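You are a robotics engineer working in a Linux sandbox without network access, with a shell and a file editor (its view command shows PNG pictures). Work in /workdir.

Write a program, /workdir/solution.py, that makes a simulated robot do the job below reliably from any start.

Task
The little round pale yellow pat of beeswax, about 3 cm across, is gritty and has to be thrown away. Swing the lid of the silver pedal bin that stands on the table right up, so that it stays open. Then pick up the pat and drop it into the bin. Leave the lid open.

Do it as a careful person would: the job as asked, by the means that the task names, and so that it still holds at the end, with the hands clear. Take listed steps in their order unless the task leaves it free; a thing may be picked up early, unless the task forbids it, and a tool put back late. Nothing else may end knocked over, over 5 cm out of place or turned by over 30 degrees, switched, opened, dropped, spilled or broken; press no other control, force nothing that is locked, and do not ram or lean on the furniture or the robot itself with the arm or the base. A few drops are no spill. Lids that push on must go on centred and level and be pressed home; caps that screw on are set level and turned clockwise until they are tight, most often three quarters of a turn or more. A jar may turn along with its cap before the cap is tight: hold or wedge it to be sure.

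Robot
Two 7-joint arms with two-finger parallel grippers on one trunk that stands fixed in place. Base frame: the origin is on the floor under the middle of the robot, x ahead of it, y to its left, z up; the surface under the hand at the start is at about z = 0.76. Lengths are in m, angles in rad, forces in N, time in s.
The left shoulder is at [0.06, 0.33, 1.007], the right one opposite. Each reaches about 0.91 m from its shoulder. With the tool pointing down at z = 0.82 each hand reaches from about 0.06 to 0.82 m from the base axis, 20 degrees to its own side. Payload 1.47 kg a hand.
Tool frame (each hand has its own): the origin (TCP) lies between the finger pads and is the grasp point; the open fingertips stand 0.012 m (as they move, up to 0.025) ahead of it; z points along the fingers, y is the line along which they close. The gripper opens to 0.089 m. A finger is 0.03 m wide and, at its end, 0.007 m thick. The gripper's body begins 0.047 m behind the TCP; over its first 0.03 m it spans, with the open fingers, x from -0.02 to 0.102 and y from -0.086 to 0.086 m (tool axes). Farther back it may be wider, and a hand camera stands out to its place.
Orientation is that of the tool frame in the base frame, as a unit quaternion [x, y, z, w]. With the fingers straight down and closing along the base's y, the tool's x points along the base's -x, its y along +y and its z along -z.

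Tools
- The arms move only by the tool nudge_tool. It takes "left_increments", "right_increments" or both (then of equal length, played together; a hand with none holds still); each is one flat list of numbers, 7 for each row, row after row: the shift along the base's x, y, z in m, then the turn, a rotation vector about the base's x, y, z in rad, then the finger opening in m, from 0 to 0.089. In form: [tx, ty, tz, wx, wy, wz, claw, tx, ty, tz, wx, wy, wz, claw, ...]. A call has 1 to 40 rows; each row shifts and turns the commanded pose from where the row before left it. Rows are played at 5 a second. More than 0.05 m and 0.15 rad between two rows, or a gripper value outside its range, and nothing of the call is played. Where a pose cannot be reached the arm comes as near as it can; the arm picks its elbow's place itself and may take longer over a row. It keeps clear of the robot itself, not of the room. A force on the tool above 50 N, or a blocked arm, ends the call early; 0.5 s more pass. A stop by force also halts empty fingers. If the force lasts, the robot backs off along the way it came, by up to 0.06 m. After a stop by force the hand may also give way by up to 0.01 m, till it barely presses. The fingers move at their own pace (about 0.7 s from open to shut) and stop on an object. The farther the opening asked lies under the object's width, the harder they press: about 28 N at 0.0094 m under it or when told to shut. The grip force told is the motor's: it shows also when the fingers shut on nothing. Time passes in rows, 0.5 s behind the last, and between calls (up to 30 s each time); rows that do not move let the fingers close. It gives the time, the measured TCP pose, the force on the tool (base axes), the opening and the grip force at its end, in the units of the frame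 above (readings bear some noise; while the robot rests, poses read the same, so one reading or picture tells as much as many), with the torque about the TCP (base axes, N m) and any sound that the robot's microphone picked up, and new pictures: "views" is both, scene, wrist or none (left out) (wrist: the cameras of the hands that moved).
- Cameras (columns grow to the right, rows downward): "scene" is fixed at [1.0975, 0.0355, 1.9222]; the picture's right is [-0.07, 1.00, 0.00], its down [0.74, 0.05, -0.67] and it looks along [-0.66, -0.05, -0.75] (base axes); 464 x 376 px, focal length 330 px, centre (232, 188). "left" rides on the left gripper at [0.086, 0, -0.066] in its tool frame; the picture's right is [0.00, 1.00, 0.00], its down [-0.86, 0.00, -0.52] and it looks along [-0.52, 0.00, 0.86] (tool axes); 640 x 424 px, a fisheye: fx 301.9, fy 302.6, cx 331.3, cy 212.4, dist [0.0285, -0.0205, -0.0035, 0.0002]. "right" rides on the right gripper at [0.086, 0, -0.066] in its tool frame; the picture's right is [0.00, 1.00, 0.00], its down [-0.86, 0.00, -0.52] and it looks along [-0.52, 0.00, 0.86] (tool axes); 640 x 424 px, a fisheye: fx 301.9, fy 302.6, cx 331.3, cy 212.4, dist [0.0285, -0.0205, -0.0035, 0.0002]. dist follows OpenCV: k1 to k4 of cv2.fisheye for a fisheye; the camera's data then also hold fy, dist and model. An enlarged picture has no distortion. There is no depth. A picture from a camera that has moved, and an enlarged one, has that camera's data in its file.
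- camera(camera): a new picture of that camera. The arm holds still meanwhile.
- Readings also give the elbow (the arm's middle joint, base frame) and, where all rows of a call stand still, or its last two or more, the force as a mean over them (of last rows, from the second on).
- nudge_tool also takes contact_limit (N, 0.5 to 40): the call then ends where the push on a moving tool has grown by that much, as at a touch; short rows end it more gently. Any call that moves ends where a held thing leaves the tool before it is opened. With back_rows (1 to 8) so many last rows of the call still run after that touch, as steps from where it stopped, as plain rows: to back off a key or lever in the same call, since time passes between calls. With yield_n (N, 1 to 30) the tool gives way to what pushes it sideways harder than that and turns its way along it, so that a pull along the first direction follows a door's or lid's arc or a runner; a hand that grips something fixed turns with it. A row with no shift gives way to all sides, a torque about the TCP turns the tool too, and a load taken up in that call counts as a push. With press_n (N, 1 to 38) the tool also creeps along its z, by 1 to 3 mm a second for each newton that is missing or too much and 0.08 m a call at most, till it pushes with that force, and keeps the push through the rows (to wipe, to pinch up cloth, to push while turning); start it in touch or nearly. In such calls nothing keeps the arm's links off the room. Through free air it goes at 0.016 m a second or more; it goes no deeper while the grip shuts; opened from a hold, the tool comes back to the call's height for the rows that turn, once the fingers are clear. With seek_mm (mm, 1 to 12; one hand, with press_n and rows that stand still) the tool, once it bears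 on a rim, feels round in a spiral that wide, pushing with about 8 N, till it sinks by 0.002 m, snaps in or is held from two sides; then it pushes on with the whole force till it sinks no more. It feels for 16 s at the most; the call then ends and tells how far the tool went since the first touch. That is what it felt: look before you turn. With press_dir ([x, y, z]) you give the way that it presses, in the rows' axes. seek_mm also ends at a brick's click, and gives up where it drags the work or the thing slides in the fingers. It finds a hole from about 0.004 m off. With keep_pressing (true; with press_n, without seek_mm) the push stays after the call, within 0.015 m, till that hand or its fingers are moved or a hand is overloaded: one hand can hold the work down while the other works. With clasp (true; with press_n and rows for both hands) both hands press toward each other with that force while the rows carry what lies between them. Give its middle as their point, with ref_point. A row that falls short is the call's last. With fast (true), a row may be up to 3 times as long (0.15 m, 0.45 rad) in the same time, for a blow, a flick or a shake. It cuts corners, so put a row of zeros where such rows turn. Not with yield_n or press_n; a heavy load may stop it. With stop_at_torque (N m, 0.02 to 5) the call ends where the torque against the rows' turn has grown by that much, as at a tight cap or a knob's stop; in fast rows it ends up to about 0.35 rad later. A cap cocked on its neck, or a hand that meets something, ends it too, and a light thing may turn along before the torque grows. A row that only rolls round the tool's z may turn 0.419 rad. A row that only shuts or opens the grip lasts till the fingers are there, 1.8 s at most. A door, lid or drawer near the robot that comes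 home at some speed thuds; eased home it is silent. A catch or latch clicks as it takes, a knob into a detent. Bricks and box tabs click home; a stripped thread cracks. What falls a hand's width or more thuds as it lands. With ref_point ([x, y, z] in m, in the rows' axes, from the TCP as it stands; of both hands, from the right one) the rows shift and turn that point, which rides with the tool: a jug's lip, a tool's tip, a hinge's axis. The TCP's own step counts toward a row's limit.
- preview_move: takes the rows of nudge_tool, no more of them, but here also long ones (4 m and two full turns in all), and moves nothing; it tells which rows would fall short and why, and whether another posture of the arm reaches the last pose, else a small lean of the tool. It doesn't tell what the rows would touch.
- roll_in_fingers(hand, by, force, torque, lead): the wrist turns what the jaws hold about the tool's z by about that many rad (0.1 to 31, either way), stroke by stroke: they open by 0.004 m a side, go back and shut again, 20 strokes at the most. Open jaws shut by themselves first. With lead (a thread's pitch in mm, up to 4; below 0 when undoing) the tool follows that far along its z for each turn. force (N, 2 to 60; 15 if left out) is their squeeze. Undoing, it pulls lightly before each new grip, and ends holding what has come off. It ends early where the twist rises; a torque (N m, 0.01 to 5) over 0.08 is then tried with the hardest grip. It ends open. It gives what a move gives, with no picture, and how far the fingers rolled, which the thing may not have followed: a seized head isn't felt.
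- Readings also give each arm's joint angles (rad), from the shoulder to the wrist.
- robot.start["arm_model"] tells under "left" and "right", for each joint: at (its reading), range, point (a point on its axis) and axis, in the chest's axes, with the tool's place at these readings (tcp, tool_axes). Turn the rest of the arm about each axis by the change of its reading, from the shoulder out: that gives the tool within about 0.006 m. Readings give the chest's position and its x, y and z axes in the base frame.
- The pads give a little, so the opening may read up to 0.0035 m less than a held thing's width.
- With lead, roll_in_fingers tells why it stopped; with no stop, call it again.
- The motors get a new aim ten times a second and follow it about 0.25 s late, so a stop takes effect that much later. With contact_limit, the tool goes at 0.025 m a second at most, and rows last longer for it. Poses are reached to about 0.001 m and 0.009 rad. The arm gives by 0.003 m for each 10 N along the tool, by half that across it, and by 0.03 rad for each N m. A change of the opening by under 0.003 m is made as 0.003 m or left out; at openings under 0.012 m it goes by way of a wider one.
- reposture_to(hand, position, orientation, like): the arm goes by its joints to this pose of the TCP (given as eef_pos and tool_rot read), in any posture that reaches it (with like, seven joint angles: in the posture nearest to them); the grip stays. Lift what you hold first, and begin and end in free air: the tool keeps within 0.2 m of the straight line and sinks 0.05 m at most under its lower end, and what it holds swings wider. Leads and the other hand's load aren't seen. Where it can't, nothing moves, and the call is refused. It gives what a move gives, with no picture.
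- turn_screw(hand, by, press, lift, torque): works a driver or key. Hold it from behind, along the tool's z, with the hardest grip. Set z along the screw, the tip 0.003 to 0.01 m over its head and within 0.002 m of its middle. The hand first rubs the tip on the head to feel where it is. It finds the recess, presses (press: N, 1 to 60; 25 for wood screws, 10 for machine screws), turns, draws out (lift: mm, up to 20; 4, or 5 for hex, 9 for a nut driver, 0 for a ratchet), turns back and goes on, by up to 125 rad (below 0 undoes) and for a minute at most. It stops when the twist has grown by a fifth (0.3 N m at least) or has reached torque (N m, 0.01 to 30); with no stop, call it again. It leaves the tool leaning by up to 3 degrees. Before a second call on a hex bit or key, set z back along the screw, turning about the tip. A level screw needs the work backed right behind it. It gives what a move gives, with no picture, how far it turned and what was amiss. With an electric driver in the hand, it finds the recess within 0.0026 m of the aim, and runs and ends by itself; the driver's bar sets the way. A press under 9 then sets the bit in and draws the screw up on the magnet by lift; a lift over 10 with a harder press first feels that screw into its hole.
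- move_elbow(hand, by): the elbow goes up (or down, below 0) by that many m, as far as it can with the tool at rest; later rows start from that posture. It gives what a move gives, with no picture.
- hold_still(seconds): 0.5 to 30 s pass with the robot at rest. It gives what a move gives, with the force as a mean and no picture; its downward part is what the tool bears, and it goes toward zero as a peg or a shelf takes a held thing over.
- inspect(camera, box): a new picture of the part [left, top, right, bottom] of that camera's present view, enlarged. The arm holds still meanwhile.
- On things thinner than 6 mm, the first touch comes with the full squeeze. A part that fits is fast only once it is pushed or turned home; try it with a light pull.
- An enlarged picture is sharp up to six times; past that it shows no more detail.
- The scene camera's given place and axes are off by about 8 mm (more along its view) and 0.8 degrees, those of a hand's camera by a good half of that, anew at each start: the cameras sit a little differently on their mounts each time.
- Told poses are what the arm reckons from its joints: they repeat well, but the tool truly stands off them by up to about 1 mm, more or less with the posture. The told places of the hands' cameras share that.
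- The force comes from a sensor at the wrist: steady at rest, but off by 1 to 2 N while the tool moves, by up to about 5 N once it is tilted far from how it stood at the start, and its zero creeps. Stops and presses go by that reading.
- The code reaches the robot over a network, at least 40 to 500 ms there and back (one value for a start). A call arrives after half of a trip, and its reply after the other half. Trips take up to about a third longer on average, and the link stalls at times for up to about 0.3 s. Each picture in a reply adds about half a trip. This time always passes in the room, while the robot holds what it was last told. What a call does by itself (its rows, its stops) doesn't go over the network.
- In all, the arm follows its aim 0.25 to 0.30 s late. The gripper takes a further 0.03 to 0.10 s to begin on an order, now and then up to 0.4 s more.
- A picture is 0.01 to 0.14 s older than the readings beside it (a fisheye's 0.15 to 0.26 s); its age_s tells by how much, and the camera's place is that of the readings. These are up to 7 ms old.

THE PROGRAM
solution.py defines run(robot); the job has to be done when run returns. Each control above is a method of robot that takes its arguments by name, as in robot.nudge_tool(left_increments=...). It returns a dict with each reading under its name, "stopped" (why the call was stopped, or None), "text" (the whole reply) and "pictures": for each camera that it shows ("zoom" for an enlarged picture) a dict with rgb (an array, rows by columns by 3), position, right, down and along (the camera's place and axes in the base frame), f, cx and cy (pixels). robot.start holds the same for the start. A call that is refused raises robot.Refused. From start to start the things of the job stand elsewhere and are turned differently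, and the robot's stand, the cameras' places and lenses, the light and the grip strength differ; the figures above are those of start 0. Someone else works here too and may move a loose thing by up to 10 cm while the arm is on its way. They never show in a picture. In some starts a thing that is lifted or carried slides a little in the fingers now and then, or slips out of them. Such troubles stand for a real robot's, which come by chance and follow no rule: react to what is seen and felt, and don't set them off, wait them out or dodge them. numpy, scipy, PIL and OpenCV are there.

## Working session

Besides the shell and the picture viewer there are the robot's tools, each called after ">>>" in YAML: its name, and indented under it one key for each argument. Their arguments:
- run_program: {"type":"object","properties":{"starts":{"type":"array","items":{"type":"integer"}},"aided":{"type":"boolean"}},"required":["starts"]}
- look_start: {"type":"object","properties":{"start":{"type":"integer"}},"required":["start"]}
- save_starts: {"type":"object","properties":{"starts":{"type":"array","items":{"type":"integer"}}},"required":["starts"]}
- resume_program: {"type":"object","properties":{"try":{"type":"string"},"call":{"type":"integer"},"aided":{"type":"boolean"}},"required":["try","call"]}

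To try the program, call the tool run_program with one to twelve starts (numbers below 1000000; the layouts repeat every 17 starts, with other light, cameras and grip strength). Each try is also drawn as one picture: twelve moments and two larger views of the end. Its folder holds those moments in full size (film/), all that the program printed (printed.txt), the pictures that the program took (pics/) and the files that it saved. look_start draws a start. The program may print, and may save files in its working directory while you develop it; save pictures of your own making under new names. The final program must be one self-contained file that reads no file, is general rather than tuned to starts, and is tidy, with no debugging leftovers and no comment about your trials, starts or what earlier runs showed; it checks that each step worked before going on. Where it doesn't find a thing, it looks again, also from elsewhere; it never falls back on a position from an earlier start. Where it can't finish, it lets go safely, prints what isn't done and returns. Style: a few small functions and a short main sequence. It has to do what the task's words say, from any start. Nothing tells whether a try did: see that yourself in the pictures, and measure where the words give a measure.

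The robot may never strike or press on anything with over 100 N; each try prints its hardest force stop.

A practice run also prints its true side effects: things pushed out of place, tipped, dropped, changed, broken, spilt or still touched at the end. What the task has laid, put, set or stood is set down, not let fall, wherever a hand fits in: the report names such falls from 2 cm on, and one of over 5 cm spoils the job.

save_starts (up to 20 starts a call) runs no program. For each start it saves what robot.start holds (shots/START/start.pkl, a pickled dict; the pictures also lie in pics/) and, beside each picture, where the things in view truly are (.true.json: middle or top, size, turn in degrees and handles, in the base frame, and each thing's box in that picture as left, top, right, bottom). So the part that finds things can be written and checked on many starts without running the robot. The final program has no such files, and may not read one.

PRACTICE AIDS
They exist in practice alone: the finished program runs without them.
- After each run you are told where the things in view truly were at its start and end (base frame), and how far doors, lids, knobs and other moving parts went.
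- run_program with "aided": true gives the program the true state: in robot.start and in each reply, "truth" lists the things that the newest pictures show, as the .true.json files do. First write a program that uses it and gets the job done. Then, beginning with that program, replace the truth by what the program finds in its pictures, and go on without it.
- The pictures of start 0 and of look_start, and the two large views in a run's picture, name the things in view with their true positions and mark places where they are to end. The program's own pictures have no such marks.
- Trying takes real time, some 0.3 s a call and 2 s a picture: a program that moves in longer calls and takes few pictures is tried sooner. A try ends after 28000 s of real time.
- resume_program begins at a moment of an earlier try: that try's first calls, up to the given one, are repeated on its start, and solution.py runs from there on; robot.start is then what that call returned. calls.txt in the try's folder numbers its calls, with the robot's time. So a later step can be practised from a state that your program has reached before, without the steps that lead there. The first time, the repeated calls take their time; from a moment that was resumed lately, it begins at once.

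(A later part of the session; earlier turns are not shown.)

```bash
cd /workdir && wc dev/main.py && cat dev/main.py
```

```text
  654  3759 30496 dev/main.py
"""Swing up the lid of a pedal bin by its tab, then throw a pat of beeswax into the bin."""
import itertools

import cv2
import numpy as np
from scipy import ndimage
from scipy.spatial.transform import Rotation as Rot

UP = np.array([0.0, 0.0, 1.0])
FINGERS_DOWN = Rot.from_quat([1, 0, 0, 0])
CAMERA_IN_TOOL = np.array([0.086, 0.0, -0.066])
FINGERTIPS = np.array([0.0, 0.0, 0.025])
HAND_BALLS = np.array([(0, 0, 0.005, 0.02), (0, 0.035, -0.03, 0.03), (0, -0.035, -0.03, 0.03),
                       (0, 0.04, -0.07, 0.04), (0, -0.04, -0.07, 0.04), (0.08, 0, -0.07, 0.03),
                       (0, 0, -0.13, 0.055), (0, 0, -0.19, 0.05), (0, 0, -0.26, 0.05)])
OPEN, SHUT = 0.089, 0.0
TABLE_Z, PAT_Z = 0.76, 0.768
BIN_RADIUS, BIN_FLOOR_Z, HINGE_Z, LID_STOP = 0.125, 0.79, 1.109, 94.0


class Trouble(Exception):
    """A step did not work out."""


def flat(angle):
    return np.stack([np.cos(angle), np.sin(angle), np.zeros_like(angle, float)], -1)


def bearing(vector):
    return np.arctan2(vector[1], vector[0])


def wrap(angle):
    return (angle + np.pi) % (2 * np.pi) - np.pi


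def grid(*axes):
    return np.array(list(itertools.product(*axes)))


def maximise(score, guess, span, steps, rounds=4):
    """Grid search round a guess, finer in each round. Gives the best values and their score."""
    best, span, steps = np.array(guess, float), np.array(span, float), np.broadcast_to(steps, len(span))
    for _ in range(rounds):
        tries = best + grid(*[np.linspace(-s, s, n if s else 1) for s, n in zip(span, steps)])
        scores = np.concatenate([score(part) for part in np.array_split(tries, len(tries) // 300 + 1)])
        best, span, steps = tries[scores.argmax()], span * 3 / (steps - 1), np.full(len(span), 7)
    return best, scores.max()


# ---------------------------------------------------------------- cameras

class View:
    """A picture of a hand's fisheye camera."""

    def __init__(self, picture, shift=0.0):
        self.rgb = picture["rgb"].astype(np.float32)
        self.grey = cv2.GaussianBlur(self.rgb.mean(2), (0, 0), 0.8)
        self.position = np.array(picture["position"]) + shift
        self.axes = np.array([picture["right"], picture["down"], picture["along"]])
        self.focus, self.centre = (picture["f"], picture["fy"]), (picture["cx"], picture["cy"])
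        self.dist = [*picture["dist"][::-1], 1.0]

    def sample(self, image, points):
        """The image's values where these points of the room appear; nan outside the picture."""
        x, y, z = np.moveaxis((points - self.position) @ self.axes.T, -1, 0)
        off = np.hypot(x, y) + 1e-9
        angle = np.arctan2(off, z)
        scale = np.where(angle < 1.05, angle * np.polyval(self.dist, angle ** 2) / off, 1e3)
        pixels = [self.centre[1] + self.focus[1] * y * scale, self.centre[0] + self.focus[0] * x * scale]
        return ndimage.map_coordinates(image, pixels, order=1, cval=np.nan)

    def colours(self, points):
        return np.stack([self.sample(self.rgb[..., k], points) for k in range(3)], -1)

    def white(self):
        return np.median(self.rgb[self.grey > np.percentile(self.grey, 80)], 0)

    def contrast(self, dark, *light):
        """From -1 to 1: how much darker the first points look than all of the others."""
        inner = self.sample(self.grey, dark)
        outer = np.min([self.sample(self.grey, points) for points in light], 0)
        return np.nan_to_num(np.tanh(3 * (outer - inner) / (outer + inner + 20)))


def plane(middle, half, cell, z=PAT_Z):
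    """A level raster of points."""
    x, y = (np.arange(m - h, m + h, cell) for m, h in zip(middle, half))
    return np.stack(np.broadcast_arrays(x[:, None], y, z), -1)


def outline(edges, gap):
    """Points just inside and just outside of edges (from, to, outward, count), mirrored in y."""
    points = np.vstack([np.linspace(a, b, n) for a, b, _, n in edges])
    outward = np.vstack([[out] * n for _, _, out, n in edges]) * gap
    return [np.vstack([half, half * [1, -1, 1]]) for half in (points - outward, points + outward)]


def mount_error(picture, tcp, rotation, width):
    """How far the camera sits off its told place (tool axes), judged by the open fingers."""
    y = width / 2
    inside, outside = (tcp + rotation.apply(points) for points in outline([
        ((0.0157, y + 0.007, 0.010), (0.0157, y + 0.007, 0.0), (0, 1, 0), 5),
        ((0.0157, y + 0.006, 0.011), (0.0157, y + 0.002, 0.011), (0, 0, 1), 6),
        ((0.0107, y, 0.011), (-0.0093, y, 0.011), (0, -0.8, 0.6), 6),
        ((-0.0143, y, 0.005), (-0.0143, y, -0.02), (0, -1, 0), 6)], 0.0006))
    view = View(picture)

    def score(errors):
        shifts = rotation.apply(errors)[:, None]
        step = view.sample(view.grey, outside - shifts) - view.sample(view.grey, inside - shifts)
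        return np.nan_to_num(np.tanh(step / 90)).mean(1)

    return maximise(score, [0, 0, 0], [0.017] * 3, 27)[0]


# ---------------------------------------------------------------- hands

def rotation_of(pose):
    """A pose is x, y, z, the level vector by which the fingers lean from straight down, and the camera's bearing."""
    lean = pose[..., 3:] * [1, 1, 0]
    return Rot.from_rotvec(np.cross(lean, UP)) * Rot.from_rotvec(pose[..., 5:] * UP) * FINGERS_DOWN


def pose_at(place, lean=(0, 0), yaw=0.0, part=(0, 0, 0)):
    """The pose that brings a part of the tool (tool axes) to a place."""
    pose = np.array([*place, *lean[:2], yaw], float)
    pose[:3] -= rotation_of(pose).apply(part)
    return pose


def shifted(pose, shift):
    return pose + np.r_[shift, 0, 0, 0]


class Hand:
    def __init__(self, robot, side):
        self.robot, self.side, self.sign = robot, side, 1 if side == "left" else -1
        self.shoulder = np.array(robot.start["arm_model"][side]["point"][0]) + robot.start["chest position"]
        self.rest = pose_at([0.26, 0.47 * self.sign, 1.25], yaw=0.6 * self.sign)
        self.claw, self.pose, self.source = OPEN, self.rest, None
        self.note(robot.start)
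        picture = robot.start["pictures"][side]
        self.mount = mount_error(picture, self.pose[:3], rotation_of(self.pose), self.width)
        self.first_view = View(picture, rotation_of(self.pose).apply(self.mount))

    def heading(self, place):
        return bearing(place[:3] - self.shoulder)

    def note(self, reply):
        rotation = Rot.from_quat(reply[self.side + "_tool_rot"])
        along = rotation.apply(UP)
        lean = flat(bearing(along)) * np.arctan2(np.hypot(*along[:2]), -along[2])
        yaw = (rotation_of(np.r_[0, 0, 0, lean]).inv() * rotation).as_rotvec() @ -UP
        self.pose = pose_at(reply[self.side + "_eef_pos"], lean, yaw)
        self.width = reply[self.side + "_width"]

    def straighten(self):
        """Go to the rest pose with the elbow up and no joint twisted."""
        like = [-self.sign * self.heading(self.rest), -0.6, 0, 1.8, 0, 2.0, 0]
        self.note(self.robot.reposture_to(hand=self.side, position=self.rest[:3].tolist(), like=like,
                                          orientation=rotation_of(self.rest).as_quat().tolist()))

    def play(self, rows, **options):
        reply = self.robot.nudge_tool(**{self.side + "_increments": np.ravel(rows).tolist()}, views="none", **options)
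        self.note(reply)
        return reply["stopped"]

    def glide(self, *goals, pace=0.035, touch=None):
        """Go through the goals. Gives what ended the move early, such as a touch of that many N, or None."""
        poses = [self.pose]
        for goal in goals:
            change = goal - poses[-1]
            count = max(np.linalg.norm(change[:3]) / pace, (np.hypot(*change[3:5]) + abs(change[5])) / 0.12)
            poses += list(np.linspace(poses[-1], goal, int(count) + 2)[1:])
        for first in range(0, len(poses) - 1, 32):
            part = poses[first:first + 33]
            rows = [[*(b - a)[:3], *(rotation_of(b) * rotation_of(a).inv()).as_rotvec(), self.claw]
                    for a, b in zip(part, part[1:])]
            stopped = self.play(rows, **({"contact_limit": touch} if touch else {}))
            if stopped or np.linalg.norm((self.pose - part[-1])[:3]) > 0.015:
                return stopped or "the place is out of reach"
        return None

    def move(self, *goals, **options):
        hitch = self.glide(*goals, **options)
        if hitch:
            raise Trouble(f"the {self.side} hand stopped short: {hitch}")

    def grip(self, claw):
        self.claw = claw
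        self.play([[0, 0, 0, 0, 0, 0, claw]] * 2)

    def holding(self):
        return self.claw == SHUT and self.width > 0.004

    def look(self):
        self.play([[0, 0, 0, 0, 0, 0, self.claw]])
        picture = self.robot.camera(camera=self.side)["pictures"][self.side]
        return View(picture, rotation_of(self.pose).apply(self.mount))


# ---------------------------------------------------------------- the bin

class Bin:
    """Its own axes: x from its middle toward the pedal, y across, z as in the base frame."""

    def __init__(self, x, y, facing):
        self.place = np.array([x, y, facing])
        self.middle, self.facing, self.front = np.array([x, y, 0.0]), facing, flat(facing)

    def on_lid(self, degrees, out, above=0.0):
        """The point so far out from the hinge and above the lid, with the lid raised by that angle."""
        cos, sin = np.cos(np.radians(degrees)), np.sin(np.radians(degrees))
        return (self.middle + self.front * (out * cos - above * sin - BIN_RADIUS)
                + UP * (HINGE_Z + out * sin + above * cos))


def placed(places, points):
    """Points in the bin's axes, put into the base frame for each (x, y, facing)."""
    x, y, facing = places.T[:, :, None]
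    cos, sin = np.cos(facing), np.sin(facing)
    return np.stack([x + cos * points[:, 0] - sin * points[:, 1],
                     y + sin * points[:, 0] + cos * points[:, 1], 0 * x + points[:, 2]], -1)


def ring_score(view, places):
    """How well the black rings round the bin's top and foot show, on the side toward the camera."""
    toward = np.column_stack([places[:, :2], bearing((view.position[:2] - places[:, :2]).T)])
    arc = flat(np.linspace(-1.1, 1.1, 15))
    rings = [[(0.125, 1.1015), (0.127, 1.092), (0.123, 1.113)], [(0.125, 0.777), (0.123, 0.806), (0.140, 0.76)]]
    return np.mean([view.contrast(*[placed(toward, arc * r + UP * z) for r, z in ring]).mean(1) for ring in rings], 0)


def fittings_score(view, places):
    """How well the outlines of the black pedal and of the lid's black tab show."""
    pedal = outline([((0.177, 0.005, 0.802), (0.177, 0.036, 0.802), (1, 0, 0), 3),
                     ((0.143, 0.047, 0.802), (0.167, 0.047, 0.802), (0, 1, 0), 3)], 0.005)
    tab = outline([((0.146, 0.004, 1.109), (0.146, 0.028, 1.109), (1, 0, 0), 3),
                   ((0.125, 0.004, 1.114), (0.121, 0.030, 1.114), (-1, 0, 0), 3),
                   ((0.134, 0.036, 1.111), (0.141, 0.035, 1.111), (0, 1, 0), 2)], 0.002)
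    faces_camera = np.sum(flat(places[:, 2])[:, :2] * (view.position[:2] - places[:, :2]), 1) > 0.05
    return faces_camera * np.mean([view.contrast(*[placed(places, p) for p in part]).mean(1) for part in (pedal, tab)], 0)


def fit_bin(views, guess, span):
    """The shut bin within that span of a guess at its x, y and facing, or None."""
    def score(places):
        return np.sum([2 * ring_score(view, places) / len(views) + fittings_score(view, places) for view in views], 0)

    place, fit = maximise(score, guess, span, 15)
    dbg("bin", place, fit, [(ring_score(v, place[None])[0].round(2), fittings_score(v, place[None])[0].round(2)) for v in views])
    return Bin(*place) if fit > 0.75 else None


def find_bin(views):
    """The shut bin anywhere in front of the robot, or None."""
    place, _ = maximise(lambda p: sum(ring_score(view, p) for view in views), [0.6, 0, 0], [0.3, 0.5, 0], [76, 126, 2], 3)
    place, _ = maximise(lambda p: sum(fittings_score(view, p) for view in views), place, [0.006, 0.006, np.pi], [5, 5, 121], 1)
    return fit_bin(views, place, [0.008, 0.008, 0.08])


def lid_angle(view, bin_):
    """How far up the lid stands (degrees), from the underside of its tab; 0 if that is not seen."""
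    tab = outline([((0.271, 0.004, 0), (0.271, 0.028, 0), (1, 0, 0), 3),
                   ((0.250, 0.004, 0), (0.246, 0.030, 0), (-1, 0, 0), 3),
                   ((0.253, 0.037, 0), (0.265, 0.035, 0), (0, 1, 0), 3)], 0.003)
    across = np.cross(UP, bin_.front)

    def score(tries):
        degrees, aside = tries.T[:, :, None, None]
        return view.contrast(*[bin_.on_lid(degrees, p[:, :1]) + across * (p[:, 1:2] + aside) for p in tab]).mean(1)

    (degrees, _), fit = maximise(score, [80, 0], [25, 0.02], [51, 21], 2)
    dbg("lid", degrees, fit)
    return degrees if fit > 0.3 else 0.0


def find_mouth(view, bin_):
    """The bin, put where its black mouth shows from above, or None."""
    circle = flat(np.linspace(0, 2 * np.pi, 24, endpoint=False))

    def score(places):
        outer, *inner = (placed(places, circle * r + UP * HINGE_Z) for r in (0.13, 0.112, 0.1, 0.05))
        return np.mean([view.contrast(ring, outer) for ring in inner], (0, 2))

    place, fit = maximise(score, bin_.place, [0.12, 0.12, 0], [41, 41, 2], 2)
    dbg("mouth", place, fit)
    return Bin(*place) if fit > 0.35 else None


def clearance(hand, bin_, poses):
    """For each pose, the least gap between the bin with its raised lid and balls that stand for hand and forearm."""
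    points = poses[:, None, :3] + HAND_BALLS[:, :3] @ rotation_of(poses).inv().as_matrix()
    forearm = points[:, -1:] + (hand.shoulder + UP * 0.2 - points[:, -1:]) * [[0.15], [0.3], [0.45], [0.6]]
    points = np.concatenate([points, forearm], 1)
    body = np.hypot(np.maximum(np.linalg.norm((points - bin_.middle)[..., :2], axis=-1) - BIN_RADIUS, 0),
                    np.maximum(points[..., 2] - HINGE_Z, 0))
    pedal = np.linalg.norm(points - (bin_.middle + bin_.front * 0.14 + UP * 0.79), axis=-1) - 0.055
    off_lid = points - bin_.on_lid(LID_STOP, 0.13, 0.018)
    normal = bin_.on_lid(LID_STOP, 0, 1) - bin_.on_lid(LID_STOP, 0)
    lid = np.hypot(np.maximum(np.linalg.norm(np.cross(off_lid, normal), axis=-1) - 0.13, 0),
                   np.maximum(np.abs(off_lid @ normal) - 0.02, 0))
    return (np.min([body, pedal, lid], 0) - [*HAND_BALLS[:, 3], 0.06, 0.06, 0.06, 0.06]).min(1)


def way_round(hand, bin_, start, goal):
    """The poses of a short way to the goal that bends round the open bin."""
    blend = np.array([np.interp(np.linspace(0, 3, 19), range(4), weights) for weights in np.eye(4)]).T

    def corners(bends):
        return np.linspace(start, goal, 4) + np.pad(bends.reshape(-1, 2, 2), [(0, 0), (1, 1), (0, 4)])

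    def gaps(bends):
        return clearance(hand, bin_, (blend @ corners(bends)).reshape(-1, 6)).reshape(len(bends), -1)

    def score(bends):
        strain = np.sum(np.diff(corners(bends), axis=1) ** 2, (1, 2))
< truncated lines 321-336 >
...d, bin_, way[-1], goal)
    hand.move(*way[1:])


# ---------------------------------------------------------------- opening the lid

def locate_bin(hands):
    """Look for the shut bin with both hands' cameras, from one place after another."""
    for x, y in ((0.3, 0.38), (0.42, 0.42), (0.24, 0.5)):
        for hand in hands:
            hand.move(pose_at([x, y * hand.sign, 1.25], yaw=3.0 * hand.sign))
        bin_ = find_bin([hand.look() for hand in hands])
        for hand in hands:
            hand.move(hand.rest)
        if bin_:
            return bin_
    raise Trouble("the bin was not found")


def hook_pose(hand, bin_, degrees, out, above, tilt):
    """The pose, camera uppermost, with the fingertips' upper corner at this point of the lid's axes."""
    inward = bearing(-bin_.front)
    heading = inward + np.clip(wrap(hand.heading(bin_.middle) - inward), -0.3, 0.3)
    return pose_at(bin_.on_lid(degrees, out, above), flat(heading) * np.radians(tilt), heading,
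                   part=FINGERTIPS + [0.015, 0, 0])


def swing_lid(hand, bin_):
    """Put the shut fingertips under the tab, lead the lid up along its arc and ease it onto its stop.

    True if the lid is then seen to stay up by itself.
    """
    def pose(*where):
        return hook_pose(hand, bin_, *where)

    hand.grip(SHUT)
    hand.move(pose(0, 0.30, 0.03, 55))
    arc = [pose(d, np.interp(d, [4, 14], [0.257, 0.235]), 0, np.interp(d, [35, 85], [55, 75]))
           for d in (0, 4, *range(14, 86, 7))]
    hitch = (hand.glide(pose(0, 0.29, -0.025, 55), pose(0, 0.257, -0.025, 55), pace=0.01, touch=4)
             or hand.glide(*arc, pace=0.012, touch=10))
    if hitch:
        hand.move(shifted(hand.pose, bin_.front * 0.06), pace=0.015)
        return False
    for _ in range(2):
        hand.glide(pose(LID_STOP + 2, 0.235, 0, 75), pace=0.002, touch=2.5)
        hand.move(pose(90, 0.235, -0.12, 75), pace=0.02)
        degrees = lid_angle(hand.look(), bin_)
        if not 0 < degrees < 88:
            break
    return degrees >= 88


def open_lid(hands, bin_):
    """Gives the bin as last seen, once its lid stays up."""
    for _ in range(4):
        bin_ = bin_ or locate_bin(hands)
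        hand = hands[0] if bearing(-bin_.front) < -0.35 else hands[1]
        hand.grip(OPEN)
        hand.move(hook_pose(hand, bin_, 0, 0.31, 0.08, 55))
        bin_ = fit_bin([hand.look()], bin_.place, [0.018, 0.018, 0.12])
        is_up = bin_ and swing_lid(hand, bin_)
        hand.move(*[hook_pose(hand, bin_, 0, 0.31, 0.14, 50)] if bin_ else [], hand.rest)
        hand.grip(OPEN)
        if is_up:
            return bin_
        bin_ = None
    raise Trouble("the lid could not be swung up")


# ---------------------------------------------------------------- finding the pat

class Spot:
    """A yellow patch, with how badly its colour, size and shape fit the pat, lying or on edge."""

    def __init__(self, points, cell, yellow, red, light):
        self.points, self.middle = points, points.mean(0)
        narrow, wide = np.linalg.eigvalsh(np.cov(points[:, :2].T))
        self.traits = np.array([yellow, red, light, np.log(len(points) * cell ** 2 / 5e-4), np.log(wide / narrow) / 2])
        self.misfit = np.linalg.norm((self.traits - [0.33, 0.04, -0.1, -0.15, 0.35]) / [0.08, 0.02, 0.25, 0.35, 0.4])


def tints(colours):
    """Yellowness, redness and lightness of each pixel, against the white of the table."""
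    red, green, blue = np.moveaxis(np.log(np.nan_to_num(colours) + 5), -1, 0)
    maps = np.array([green - blue, red - green, green])
    seen = np.isfinite(colours[..., 0])
    bright = seen & (green > np.percentile(green[seen], 90) - 0.6)
    return maps - np.median(maps[:, bright], 1)[:, None, None]


def pat_spots(view, middle, half, cell):
    """The patches on this part of the table that may be the pat, the likeliest first."""
    points = plane(middle, half, cell)
    colours = cv2.GaussianBlur(view.colours(points), (0, 0), 1.2)
    if np.isfinite(colours).mean() < 0.02:
        return []
    yellow, red, light = tints(colours)
    labels, _ = ndimage.label(ndimage.binary_opening((yellow > 0.17) & (red < 0.16) & (light > -0.9), iterations=2))
    spots = []
    for number, box in enumerate(ndimage.find_objects(labels), 1):
        patch = labels[box] == number
        if 1.2e-4 < patch.sum() * cell ** 2 < 20e-4:
            core = ndimage.distance_transform_edt(np.pad(patch, 1))[1:-1, 1:-1]
            core = core >= core.max() / 2
            spots.append(Spot(points[box][patch], cell, *(np.median(m[box][core]) for m in (yellow, red, light))))
    spots.sort(key=lambda spot: spot.misfit)
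    dbg("spots", [(s.middle[:2].round(4).tolist(), s.traits.round(2).tolist(), float(s.misfit.round(1))) for s in spots[:2]])
    return [spot for spot in spots if spot.misfit < 3.5]


def lean_for(hand, bin_, place):
    """The least lean that brings the fingertips to a far place and keeps the wrist off a bin close by."""
    out, to_bin = place - hand.shoulder, (bin_.middle - place)[:2]
    distance, tips_to_wrist, arm = np.linalg.norm(out), 0.282, 0.64
    spread = np.arccos(np.clip((distance ** 2 + tips_to_wrist ** 2 - arm ** 2) / (2 * distance * tips_to_wrist), -1, 1))
    reach = max(np.arctan2(np.hypot(*out[:2]), -out[2]) - spread - 0.272, 0)
    return flat(bearing(out)) * reach + flat(bearing(to_bin)) * np.interp(np.hypot(*to_bin), [0.14, 0.24], [0.55, 0])


def crowding(hand, bin_, poses):
    return 100 * np.maximum(0.02 - clearance(hand, bin_, np.array(poses)), 0)


def look_down_on(hand, bin_, place):
    """Bring the camera straight over the pat, following it if it has moved. Gives the view and the spot, or None."""
    for _ in range(4):
        heading, away = hand.heading(place), flat(bearing(place - bin_.middle))
        lean = lean_for(hand, bin_, place) + flat(heading) * 0.25
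        poses = [pose_at(place + UP * 0.19 + away * aside, lean, heading + turn, part=CAMERA_IN_TOOL)
                 for aside, turn in grid([0, 0.03, 0.06], [0, 0.8, -0.8, 1.6, -1.6, 2.4, -2.4])]
        travel(hand, bin_, poses[crowding(hand, bin_, poses).argmin()])
        view = hand.look()
        spots = pat_spots(view, place, (0.16, 0.16), 0.0006)
        if not spots:
            return None
        if np.linalg.norm(spots[0].middle - place) < 0.025:
            break
        place = spots[0].middle
    return view, spots[0]


def find_pat(hand, bin_):
    """Look over the hand's side of the table from one place after another, and at likely patches from close by."""
    for ahead, aside, turn in ((0.05, 0.34, 0), (0.17, 0.3, -0.9), (-0.08, 0.36, 0), (0.1, 0.55, 0)):
        place = bin_.middle + [ahead, aside * hand.sign, 1.06]
        yaw = hand.heading(place) + turn * hand.sign
        travel(hand, bin_, pose_at(place, flat(hand.heading(place)) * 0.55, yaw))
        hand.grip(OPEN)
        for guess in pat_spots(hand.look(), bin_.middle + [0.1, 0.3 * hand.sign, 0], (0.36, 0.42), 0.0012)[:3]:
            sighting = np.hypot(*(guess.middle - bin_.middle)[:2]) > BIN_RADIUS and look_down_on(hand, bin_, guess.middle)
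            if sighting:
                return sighting
    return None


# ---------------------------------------------------------------- throwing the pat away

def clutter_round(view, spot, cell=0.001, half=0.06):
    """A function of places near the pat: 0 on bare ground, up to 1 among the edges of other things."""
    points = plane(spot.middle, (half, half), cell)

    def cells(places):
        return np.moveaxis((places - points[0, 0])[..., :2] / cell, -1, 0)

    shades = np.log(np.nan_to_num(view.colours(points), nan=128) + 20)
    edges = np.max([ndimage.gaussian_gradient_magnitude(shades[..., k], 1.2) for k in range(3)], 0)
    off_pat = np.ones_like(edges)
    off_pat[tuple(np.clip(cells(spot.points).round().astype(int), 0, len(edges) - 1))] = 0
    off_pat = 1.0 * (ndimage.distance_transform_edt(off_pat) > 4)
    edges = np.interp(edges, [0.006, 0.03], [0, 1]) * off_pat
    clutter = np.mean([ndimage.gaussian_filter(edges, blur) / ndimage.gaussian_filter(off_pat, blur).clip(0.2)
                       for blur in (4, 9)], 0)
    return lambda places: ndimage.map_coordinates(clutter, cells(places), order=1, mode="nearest")


def plan_grasp(hand, bin_, view, spot, misses):
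    """The pose and the opening that put the fingertips on the barest ground beside the pat."""
    clutter, lean = clutter_round(view, spot), lean_for(hand, bin_, spot.middle)

    def option(turn, shift):
        yaw = hand.heading(spot.middle) + turn
        along, closing = flat(yaw), flat(yaw + np.pi / 2)
        span = (spot.points - spot.middle) @ closing
        width = np.ptp(span)
        middle = spot.middle + along * shift + closing * (span.max() + span.min()) / 2
        tips = grid(np.linspace(-0.015, 0.015, 7), np.outer([-1, 1], width / 2 + np.array([0.005, 0.012])).ravel())
        pose = pose_at(middle, lean, yaw, part=FINGERTIPS)
        tried = sum(np.exp(-(np.sin(yaw - old[5]) / 0.3) ** 2 - np.sum((pose - old)[:2] ** 2) / 0.008 ** 2) for old in misses)
        cost = (2 * clutter(middle + tips @ [along, closing]).mean() + 8 * width + 200 * shift ** 2
                + 0.5 * abs(lean @ closing) + 0.005 * abs(turn) + 0.2 * tried)
        return cost, pose, width + 0.01

    costs, poses, claws = zip(*itertools.starmap(option, grid(np.linspace(-2.4, 2.4, 49), np.linspace(-0.008, 0.008, 9))))
    best = np.argmin(costs + crowding(hand, bin_, poses))
    dbg("grasp", poses[best], claws[best])
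    return poses[best], claws[best]


def holds_pat(hand):
    """The fingers are held apart by something, and that is yellow."""
    view = hand.look()
    between = grid(np.linspace(-0.025, 0.025, 26), np.linspace(-0.004, 0.004, 5), [0.022])
    red, green, blue = np.log(view.colours(hand.pose[:3] + rotation_of(hand.pose).apply(between)) / view.white() + 0.03).T
    dbg("holds", hand.width, np.mean((green - blue > 0.17) & (red - green < 0.16)))
    return hand.holding() and np.mean((green - blue > 0.17) & (red - green < 0.16)) > 0.1


def feel_down(hand, pose):
    """Lower the hand through this pose till it touches."""
    if not hand.glide(shifted(pose, UP * 0.012), pace=0.01, touch=3):
        hand.glide(shifted(pose, UP * -0.012), pace=0.002, touch=2)


def hover(hand, bin_, pose, height):
    """The pose with the fingertips so much higher."""
    tips = pose[:3] + rotation_of(pose).apply(FINGERTIPS) + UP * height
    return pose_at(tips, lean_for(hand, bin_, tips), pose[5], part=FINGERTIPS)


def pick_pat(hand, bin_, view, spot, misses):
    """One try at the pat. The poses at which the fingers got no hold are added to the misses."""
    pose, hand.claw = plan_grasp(hand, bin_, view, spot, misses)
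    travel(hand, bin_, hover(hand, bin_, pose, 0.08))
    hand.move(shifted(pose, UP * 0.035), pace=0.015, touch=5)
    spots = pat_spots(hand.look(), spot.middle, (0.1, 0.1), 0.0005)
    if not spots or np.linalg.norm(spots[0].middle - spot.middle) > 0.012:
        raise Trouble("the pat is no longer under the hand")
    closing = flat(pose[5] + np.pi / 2)
    hand.source = shifted(pose, closing * (closing @ (spots[0].middle - spot.middle)))
    feel_down(hand, hand.source)
    leeway = 0.001 * sum(np.linalg.norm(old[:3] - pose[:3]) < 0.025 for old in misses)
    misses.append(pose)
    dbg("height", hand.pose[2] - pose[2])
    if hand.pose[2] > pose[2] + leeway:
        raise Trouble("a finger came down on something beside the pat")
    hand.grip(SHUT)
    hand.move(shifted(hand.pose, UP * 0.03), hover(hand, bin_, pose, 0.08), pace=0.015)
    if not holds_pat(hand):
        raise Trouble("the fingers did not get hold of the pat")
    misses.clear()


def drop_pose(hand, bin_, place, lean):
    """The pose with the fingertips at this place, leaning along or toward the lid, camera uppermost."""
    inward = bearing(-bin_.front)
    heading = inward + np.clip(wrap(hand.heading(bin_.middle) - inward), -1.4, 1.4)
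    return pose_at(place, flat(heading) * lean, heading, part=FINGERTIPS)


def go_over_mouth(hand, bin_):
    """Rise beside the bin and go over its rim. Gives the bin as seen from there, or None if its mouth is not seen."""
    beside = drop_pose(hand, bin_, bin_.middle + flat(1.35 * hand.sign) * 0.29 + UP * 1.15, 0.95)
    over = drop_pose(hand, bin_, bin_.middle + bin_.front * 0.02 + UP * 1.16, 0.6)
    travel(hand, bin_, *([beside] if hand.pose[2] < HINGE_Z else []), over)
    return find_mouth(hand.look(), bin_)


def drop_pat(hand, bin_):
    hand.move(drop_pose(hand, bin_, bin_.middle + bin_.front * 0.02 + UP * 1.125, 0.6), pace=0.015)
    hand.grip(OPEN)
    hand.move(drop_pose(hand, bin_, bin_.middle + bin_.front * 0.02 + UP * 1.16, 0.6))


def pat_in_bin(hand, bin_):
    """A yellow patch shows on the black floor of the bin."""
    view, points = hand.look(), plane(bin_.middle, (0.11, 0.11), 0.002, BIN_FLOOR_Z)
    red, green, blue = cv2.GaussianBlur(np.nan_to_num(view.colours(points)) / view.white(), (0, 0), 1.5).T
    inside = np.linalg.norm((points - bin_.middle)[..., :2], axis=-1).T < 0.115
    yellow = inside & (green - blue > 0.025) & (green > 1.2 * blue) & (red < 1.3 * green)
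    dbg("in bin", yellow.sum(), (green - blue)[inside].max())
    return yellow.sum() >= 20


def let_go(hand, bin_):
    """Put whatever the hand holds back where it came from, and lift the hand clear of the table."""
    if hand.holding():
        travel(hand, bin_, shifted(hand.source, UP * 0.03))
        feel_down(hand, hand.source)
        hand.grip(hand.width + 0.012)
    if hand.pose[2] < TABLE_Z + 0.1:
        hand.glide(shifted(hand.pose, UP * 0.03), hover(hand, bin_, hand.pose, TABLE_Z + 0.12 - hand.pose[2]), pace=0.02)


def discard_pat(hand, bin_):
    """True once the pat is seen in the bin; False if this hand does not find it or cannot bring it there."""
    misses = []
    for _ in range(12):
        try:
            sighting = find_pat(hand, bin_)
            if not sighting:
                return False
            pick_pat(hand, bin_, *sighting, misses)
            seen = go_over_mouth(hand, bin_)
            if not seen:
                let_go(hand, bin_)
                raise Trouble("the bin's mouth is not under the hand")
            bin_ = seen
            drop_pat(hand, bin_)
        except Trouble as trouble:
            print(f"Trying again: {trouble}")
            let_go(hand, bin_)
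            if hand.pose[2] < HINGE_Z or not go_over_mouth(hand, bin_):
                continue
            hand.grip(OPEN)
        if pat_in_bin(hand, bin_):
            return True
    return False


def run(robot):
    hands = [Hand(robot, side) for side in ("left", "right")]
    for hand in hands:
        hand.straighten()
    bin_ = open_lid(hands, find_bin([hand.first_view for hand in hands]))
    for hand in hands:
        done = discard_pat(hand, bin_)
        travel(hand, bin_, hand.rest)
        if done:
            return
    print("Not done")
```

```bash
cd /workdir && cat dev/logger.py && cat dev/show.py && ls dev runs
```

```text
# ---- practice-only logging
import pickle as _pk, time as _tm
_LOG = []
def dbg(*a):
    print("   #", *[np.round(x, 4).tolist() if isinstance(x, (np.ndarray, float)) else x for x in a])
class _Spy:
    def __init__(s, r):
        s.r, s.start, s.n, s.T = r, r.start, 0, {}
        s.tr(r.start)
    def tr(s, rep):
        for t in rep.get("truth", []):
            if t["name"] in ("bin", "bin lid", "pat of beeswax"):
                v = t["now"] if t["name"] == "bin lid" else (t["centre"], t["yaw"], t["tilt"])
                if s.T.get(t["name"]) != v: print("   TRUE", t["name"], v)
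                s.T[t["name"]] = v
    def __getattr__(s, name):
        def call(**k):
            rep = getattr(s.r, name)(**k); s.n += 1
            if name == "reposture_to": print(s.n, rep["time"], "reposture", k["hand"], rep[k["hand"] + "_eef_pos"], np.round(rep[k["hand"] + "_joint angles"], 2).tolist(), rep["stopped"])
            if name == "nudge_tool":
                h = "left" if "left_increments" in k else "right"
                ex = [l[:150] for l in rep["text"].split("\n") if not l.startswith(("left_", "right_", "chest", "time", "left joints", "right joints"))]
                n = len(k[h + "_increments"]) // 7
                if n > 1 or ex or np.any(k[h + "_increments"][:6]):
                    print(s.n, rep["time"], h[0], n, rep[h + "_eef_pos"], rep[h + "_contact_force"], rep[h + "_width"], np.round(rep[h + "_joint angles"], 2).tolist(), ex or "")
            s.tr(rep)
            _LOG.append((s.n, name, {a: b for a, b in rep.items() if a not in ("text", "truth")}, dict(s.T)))
            return rep
        return call
_run = run
def run(robot):
    try: _run(_Spy(robot))
    finally: _pk.dump((robot.start, _LOG), open("log.pkl", "wb"))
import sys,pickle,numpy as np,cv2
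from PIL import Image
run=sys.argv[1]; start,LOG=pickle.load(open(f'/workdir/runs/{run}/log.pkl','rb'))
pics=[(n,p) for n,name,r,T in LOG for p in r['pictures'].values()]
want=[int(a) for a in sys.argv[3:]]; sc=float(sys.argv[2])
print([n for n,p in pics])
ims=[]
for n,p in pics:
    if not want or n in want:
        im=cv2.resize(p['rgb'],None,fx=sc,fy=sc,interpolation=cv2.INTER_AREA); cv2.putText(im,str(n),(5,20),0,0.7,(255,0,0),2); ims.append(im)
cols=min(len(ims),int(1450/ims[0].shape[1])); ims+=[ims[0]*0]*(-len(ims)%cols)
Image.fromarray(np.vstack([np.hstack(ims[k:k+cols]) for k in range(0,len(ims),cols)])).save('/workdir/pics/a.png')
dev:
aided.py
base.py
bg.pkl
cam.py
cams.pkl
kin.py
logger.py
main.py
main_v1.py
mont.py
show.py
sim.py
t1.py
t10.py
t11.py
t12.py
t13.py
t14.py
t15.py
t16.py
t17.py
t18.py
t2.py
t3.py
t4.py
t5.py
t6.py
t7.py
t8.py
t9.py

runs:
002_start0
003_start0
004_start2
008_start2
009_start0
009_start1
009_start11
009_start12
009_start13
009_start3
```

```bash
cd /workdir && sed -n 316,342p dev/main.py; cat dev/t17.py; cat dev/t18.py | head -50; cat dev/sim.py
```

```text
    def score(bends):
        strain = np.sum(np.diff(corners(bends), axis=1) ** 2, (1, 2))
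        return -strain - 100 * np.sum(np.maximum(0.03 - gaps(bends), 0) ** 2, 1)

    bends = np.zeros(4)
    if gaps(bends[None]).min() < 0.03:
        bends, _ = maximise(score, bends, [0.15] * 4, 7, 3)
    gap = gaps(bends[None])[0]
    dbg("way", corners(bends)[0, 1:, :3].round(2), gap.min().round(3))
    if gap.min() < min(gap[0] - 0.005, 0):
        raise Trouble("there is no free way past the bin")
    return list(corners(bends)[0, 1:])


def travel(hand, bin_, *goals):
    way = [hand.pose]
    for goal in goals:
        way += way_round(hand, bin_, way[-1], goal)
    hand.move(*way[1:])


# ---------------------------------------------------------------- opening the lid

def locate_bin(hands):
    """Look for the shut bin with both hands' cameras, from one place after another."""
    for x, y in ((0.3, 0.38), (0.42, 0.42), (0.24, 0.5)):
from t16 import *
D[:]=[d for d in D if d['r'].min()<=3]
# add the real open-ground views
for run,call in(('008_start2',68),('009_start0',72),('008_start2',89)):
    for n,v,r,T in views(run):
        if n==call:
            f=m.pat_spots(v,np.array(T['pat of beeswax'][0]),(0.16,0.16),0.0006)[0]
            P=m.plane(f.middle,(0.06,0.06),cell); col=np.nan_to_num(v.colours(P),nan=128)
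            own=np.zeros(P.shape[:2],bool); own[tuple(np.round((f.points-P[0,0])[:,:2]/cell).astype(int).T)]=True
            al,cl=m.flat(OPT[:,0]),m.flat(OPT[:,0]+np.pi/2); span=cl@(f.points-f.middle).T; w=np.ptp(span,1)
            mid=f.middle+al*OPT[:,1:]+cl*((span.max(1)+span.min(1))/2)[:,None]
            pts=np.stack([mid+al*u+cl*(sg*(w/2+o))[:,None] for u in np.linspace(-.015,.015,7) for sg in(-1,1) for o in(0.005,0.012)],1)
            D.append(dict(name='real',col=col,own=own,w=w,cells=np.moveaxis((pts-P[0,0])[...,:2]/cell,-1,0),r=w*0,mid=mid,dist=ndimage.distance_transform_edt(~own)))
def en2(d,floor,cap,halo,s1,s2,mix,sub):
    key=('G',sub)
    if key not in d:
        sh=np.log(d['col']+20)
        if sub==1:
            dist=ndimage.gaussian_filter(d['dist'],1.5)
            prof=np.stack([ndimage.median(sh[...,k],np.minimum(np.round(dist).astype(int),16),np.arange(17)) for k in range(3)],-1)
            sh=sh-np.stack([np.interp(dist,np.arange(17),prof[:,k]) for k in range(3)],-1)
        d[key]=np.max([ndimage.gaussian_gradient_magnitude(sh[...,k],1.2) for k in range(3)],0)
        if sub==2: d[key]=d[key]-0.12*np.exp(-d['dist']/4)
        if sub==3: d[key]=d[key]-0.1*np.exp(-d['dist']/3)
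    e=np.clip((d[key]-floor)/(cap-floor),0,1); k=(d['dist']>halo)*1.0
    f=lambda s:ndimage.gaussian_filter(e*k,s)/ndimage.gaussian_filter(k,s).clip(0.2)
    return mix*f(s1)+(1-mix)*f(s2)
R=[]
for a in itertools.product([0.006],[0.02,0.03],[4,6],[3],[9],[0.25,0.5],[1,2,3]):
    F=[ndimage.map_coordinates(en2(d,*a),d['cells'],order=1,mode='nearest') for d in D]
    for ww,ws,pw in itertools.product([8,15],[200,500],[1,2]):
        G=[f**pw*pw for f in F]
        res=evaluate(G,ww,ws,0,tw=0.2); sc=sum(np.mean([n for n,_ in v])*k for v,k in zip(res.values(),(3,1,1,1)))
        I=[(b.mean(1)*2+ww*d['w']+ws*OPT[:,1]**2).argmin() for d,b in zip(D,G)]
        R.append((sc,show(f'{a} {ww} {ws} {pw}',res)[:-17]+str([(int(np.degrees(OPT[i,0])),int(round(OPT[i,1]*1000)),int(d['w'][i]*1000)) for d,i in zip(D,I) if d['name']=='real'])))
R.sort()
for r in R[:24]: print(round(r[0],2),r[1])
from t11 import *
import time
from kin import arms, Arm
from t5 import truth
import sys,pickle,json,glob,numpy as np,time
sys.path.insert(0,'/workdir/dev')
import main as m
from kin import Arm,M
from scipy.spatial.transform import Rotation as Rot
m.dbg=lambda *a:None
m.mount_error=lambda *a:np.zeros(3)
def truth(i):
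    out={}
    for f in glob.glob(f'/workdir/shots/{i}/pics/*.true.json'):
        d=json.load(open(f)); d=d if isinstance(d,list) else d.get('things',d)
        for t in d: out[t['name']]=t
    return out
class Fake:
    def __init__(s,i):
        s.start=pickle.load(open(f'/workdir/shots/{i}/start.pkl','rb')); s.arm={h:Arm(M[h]) for h in M}
        s.q={h:np.array(s.start[h+'_joint angles']) for h in M}; s.trace=[]; s.t=0
    def reply(s):
        r={'stopped':None}
        for h in M:
            x,R,_,_=s.arm[h].fk(s.q[h]); r[h+'_eef_pos']=x; r[h+'_tool_rot']=Rot.from_matrix(R).as_quat(); r[h+'_width']=0.02
        return r
    def reposture_to(s,hand,position,orientation,like):
        s.q[hand],e=s.arm[hand].ik(like,np.array(position),Rot.from_quat(orientation),n=100); return s.reply()
    def nudge_tool(s,views=None,contact_limit=None,**k):
        h='left' if 'left_increments' in k else 'right'; a=s.arm[h]; x,R,_,_=a.fk(s.q[h]); R=Rot.from_matrix(R)
        for row in np.reshape(k[h+'_increments'],(-1,7)):
            assert np.linalg.norm(row[:3])<=0.05 and np.linalg.norm(row[3:6])<=0.15
            for _ in range(2):
                x=x+row[:3]/2; R=Rot.from_rotvec(row[3:6]/2)*R; s.q[h],e=a.ik(s.q[h],x,R); s.trace.append((h,s.q[h].copy(),e))
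        return s.reply()
def gaps(bin_,pts,rad):
    body=np.hypot(np.maximum(np.linalg.norm((pts-bin_.middle)[:,:2],axis=1)-0.125,0),np.maximum(pts[:,2]-1.109,0))
    off=pts-bin_.on_lid(94,0.13,0.018); n=bin_.on_lid(94,0,1)-bin_.on_lid(94,0)
    lid=np.hypot(np.maximum(np.linalg.norm(np.cross(off,n),axis=1)-0.13,0),np.maximum(np.abs(off@n)-0.02,0))
    return (np.minimum(body,lid)-rad).min()
def report(r,bin_,tag,links=True):
    mg=9;e=0;g=9;gh=9;xm=9;j3=0;low=9
    for h,q,err in r.trace:
        a=r.arm[h]; x,R,P,A=a.fk(q); mm=a.margin(q)
        if mm.min()<mg: mg=mm.min(); jm=mm.argmin()+1
        e=max(e,err); j3=max(j3,abs(q[2]))
        pts=np.vstack([np.linspace(P[0],P[2],4),np.linspace(P[2],P[3],2),np.linspace(P[3],P[4],8),np.linspace(P[4],P[6]-R[:,2]*0.1,3)])
        g=min(g,gaps(bin_,pts,0.05)); gh=min(gh,gaps(bin_,x+m.HAND_BALLS[:,:3]@R.T,m.HAND_BALLS[:,3])); xm=min(xm,(x+R[:,2]*0.022)[0]); low=min(low,pts[:,2].min())
    n=len(r.trace)/10; r.trace=[]
    return f"{tag} {n:.0f}s mg{mg:.2f}(j{jm}) j3 {j3:.1f} "+(f"ERR{e:.3f} " if e>0.002 else "")+(f"arm{g:.3f} hand{gh:.3f} " if links else f"arm{g:.3f} ")+(f"x{xm:.2f} " if tag=='carry' else '')
def pat_stage(r,hand,bin_,p,closing,full=True):
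    class V: pass
    sp=V(); sp.middle=p
    hand.look=lambda:None
    m.pat_spots=lambda *a:[sp]
    m.find_mouth=lambda v,b:b
    m.find_pat(hand,bin_); out=report(r,bin_,'find')
    lean=m.lean_for(hand,bin_,p); hd=hand.heading(p)
    yaws=[y for y in (closing-2*np.pi,closing-np.pi,closing,closing+np.pi) if abs(y-hd)<=2.4] if closing is not None else hd+np.linspace(-2.4,2.4,49)
    poses=[m.pose_at(p,lean,y,part=m.FINGERTIPS) for y in yaws]
    pose=poses[np.argmin(m.crowding(hand,bin_,poses)+0.005*abs(np.array(yaws)-hd))]
    m.travel(hand,bin_,m.hover(hand,bin_,pose,0.08)); hand.move(m.shifted(pose,m.UP*0.035),pose,m.shifted(pose,m.UP*0.03),m.hover(hand,bin_,pose,0.08)); out+=report(r,bin_,'pick')
    m.go_over_mouth(hand,bin_); out+=report(r,bin_,'carry')
    if full: m.drop_pat(hand,bin_); m.travel(hand,bin_,hand.rest); out+=report(r,bin_,'back')
    return out
def setup(i):
    T=truth(i); r=Fake(i); bin_=m.Bin(*T['bin']['centre'][:2],m.wrap(np.radians(T['bin']['yaw']-90)))
    hands=[m.Hand(r,s) for s in('left','right')]
    for h in hands: h.straighten(); h.look=lambda:None
    m.fit_bin=lambda *a:bin_; m.lid_angle=lambda *a:94
    return T,r,bin_,hands
if __name__=='__main__':
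    for i in range(17):
        T,r,bin_,hands=setup(i); t=time.time()
        m.open_lid(hands,bin_); out=report(r,bin_,'lid',False)
        p=np.array(T['pat of beeswax']['centre']); p[2]=0.768
        out+=pat_stage(r,hands[0],bin_,p,np.radians(65))
        print(i,int(np.degrees(bin_.facing)%360),f'edge{p[0]-0.38:.2f}',out,f'{time.time()-t:.0f}')
```

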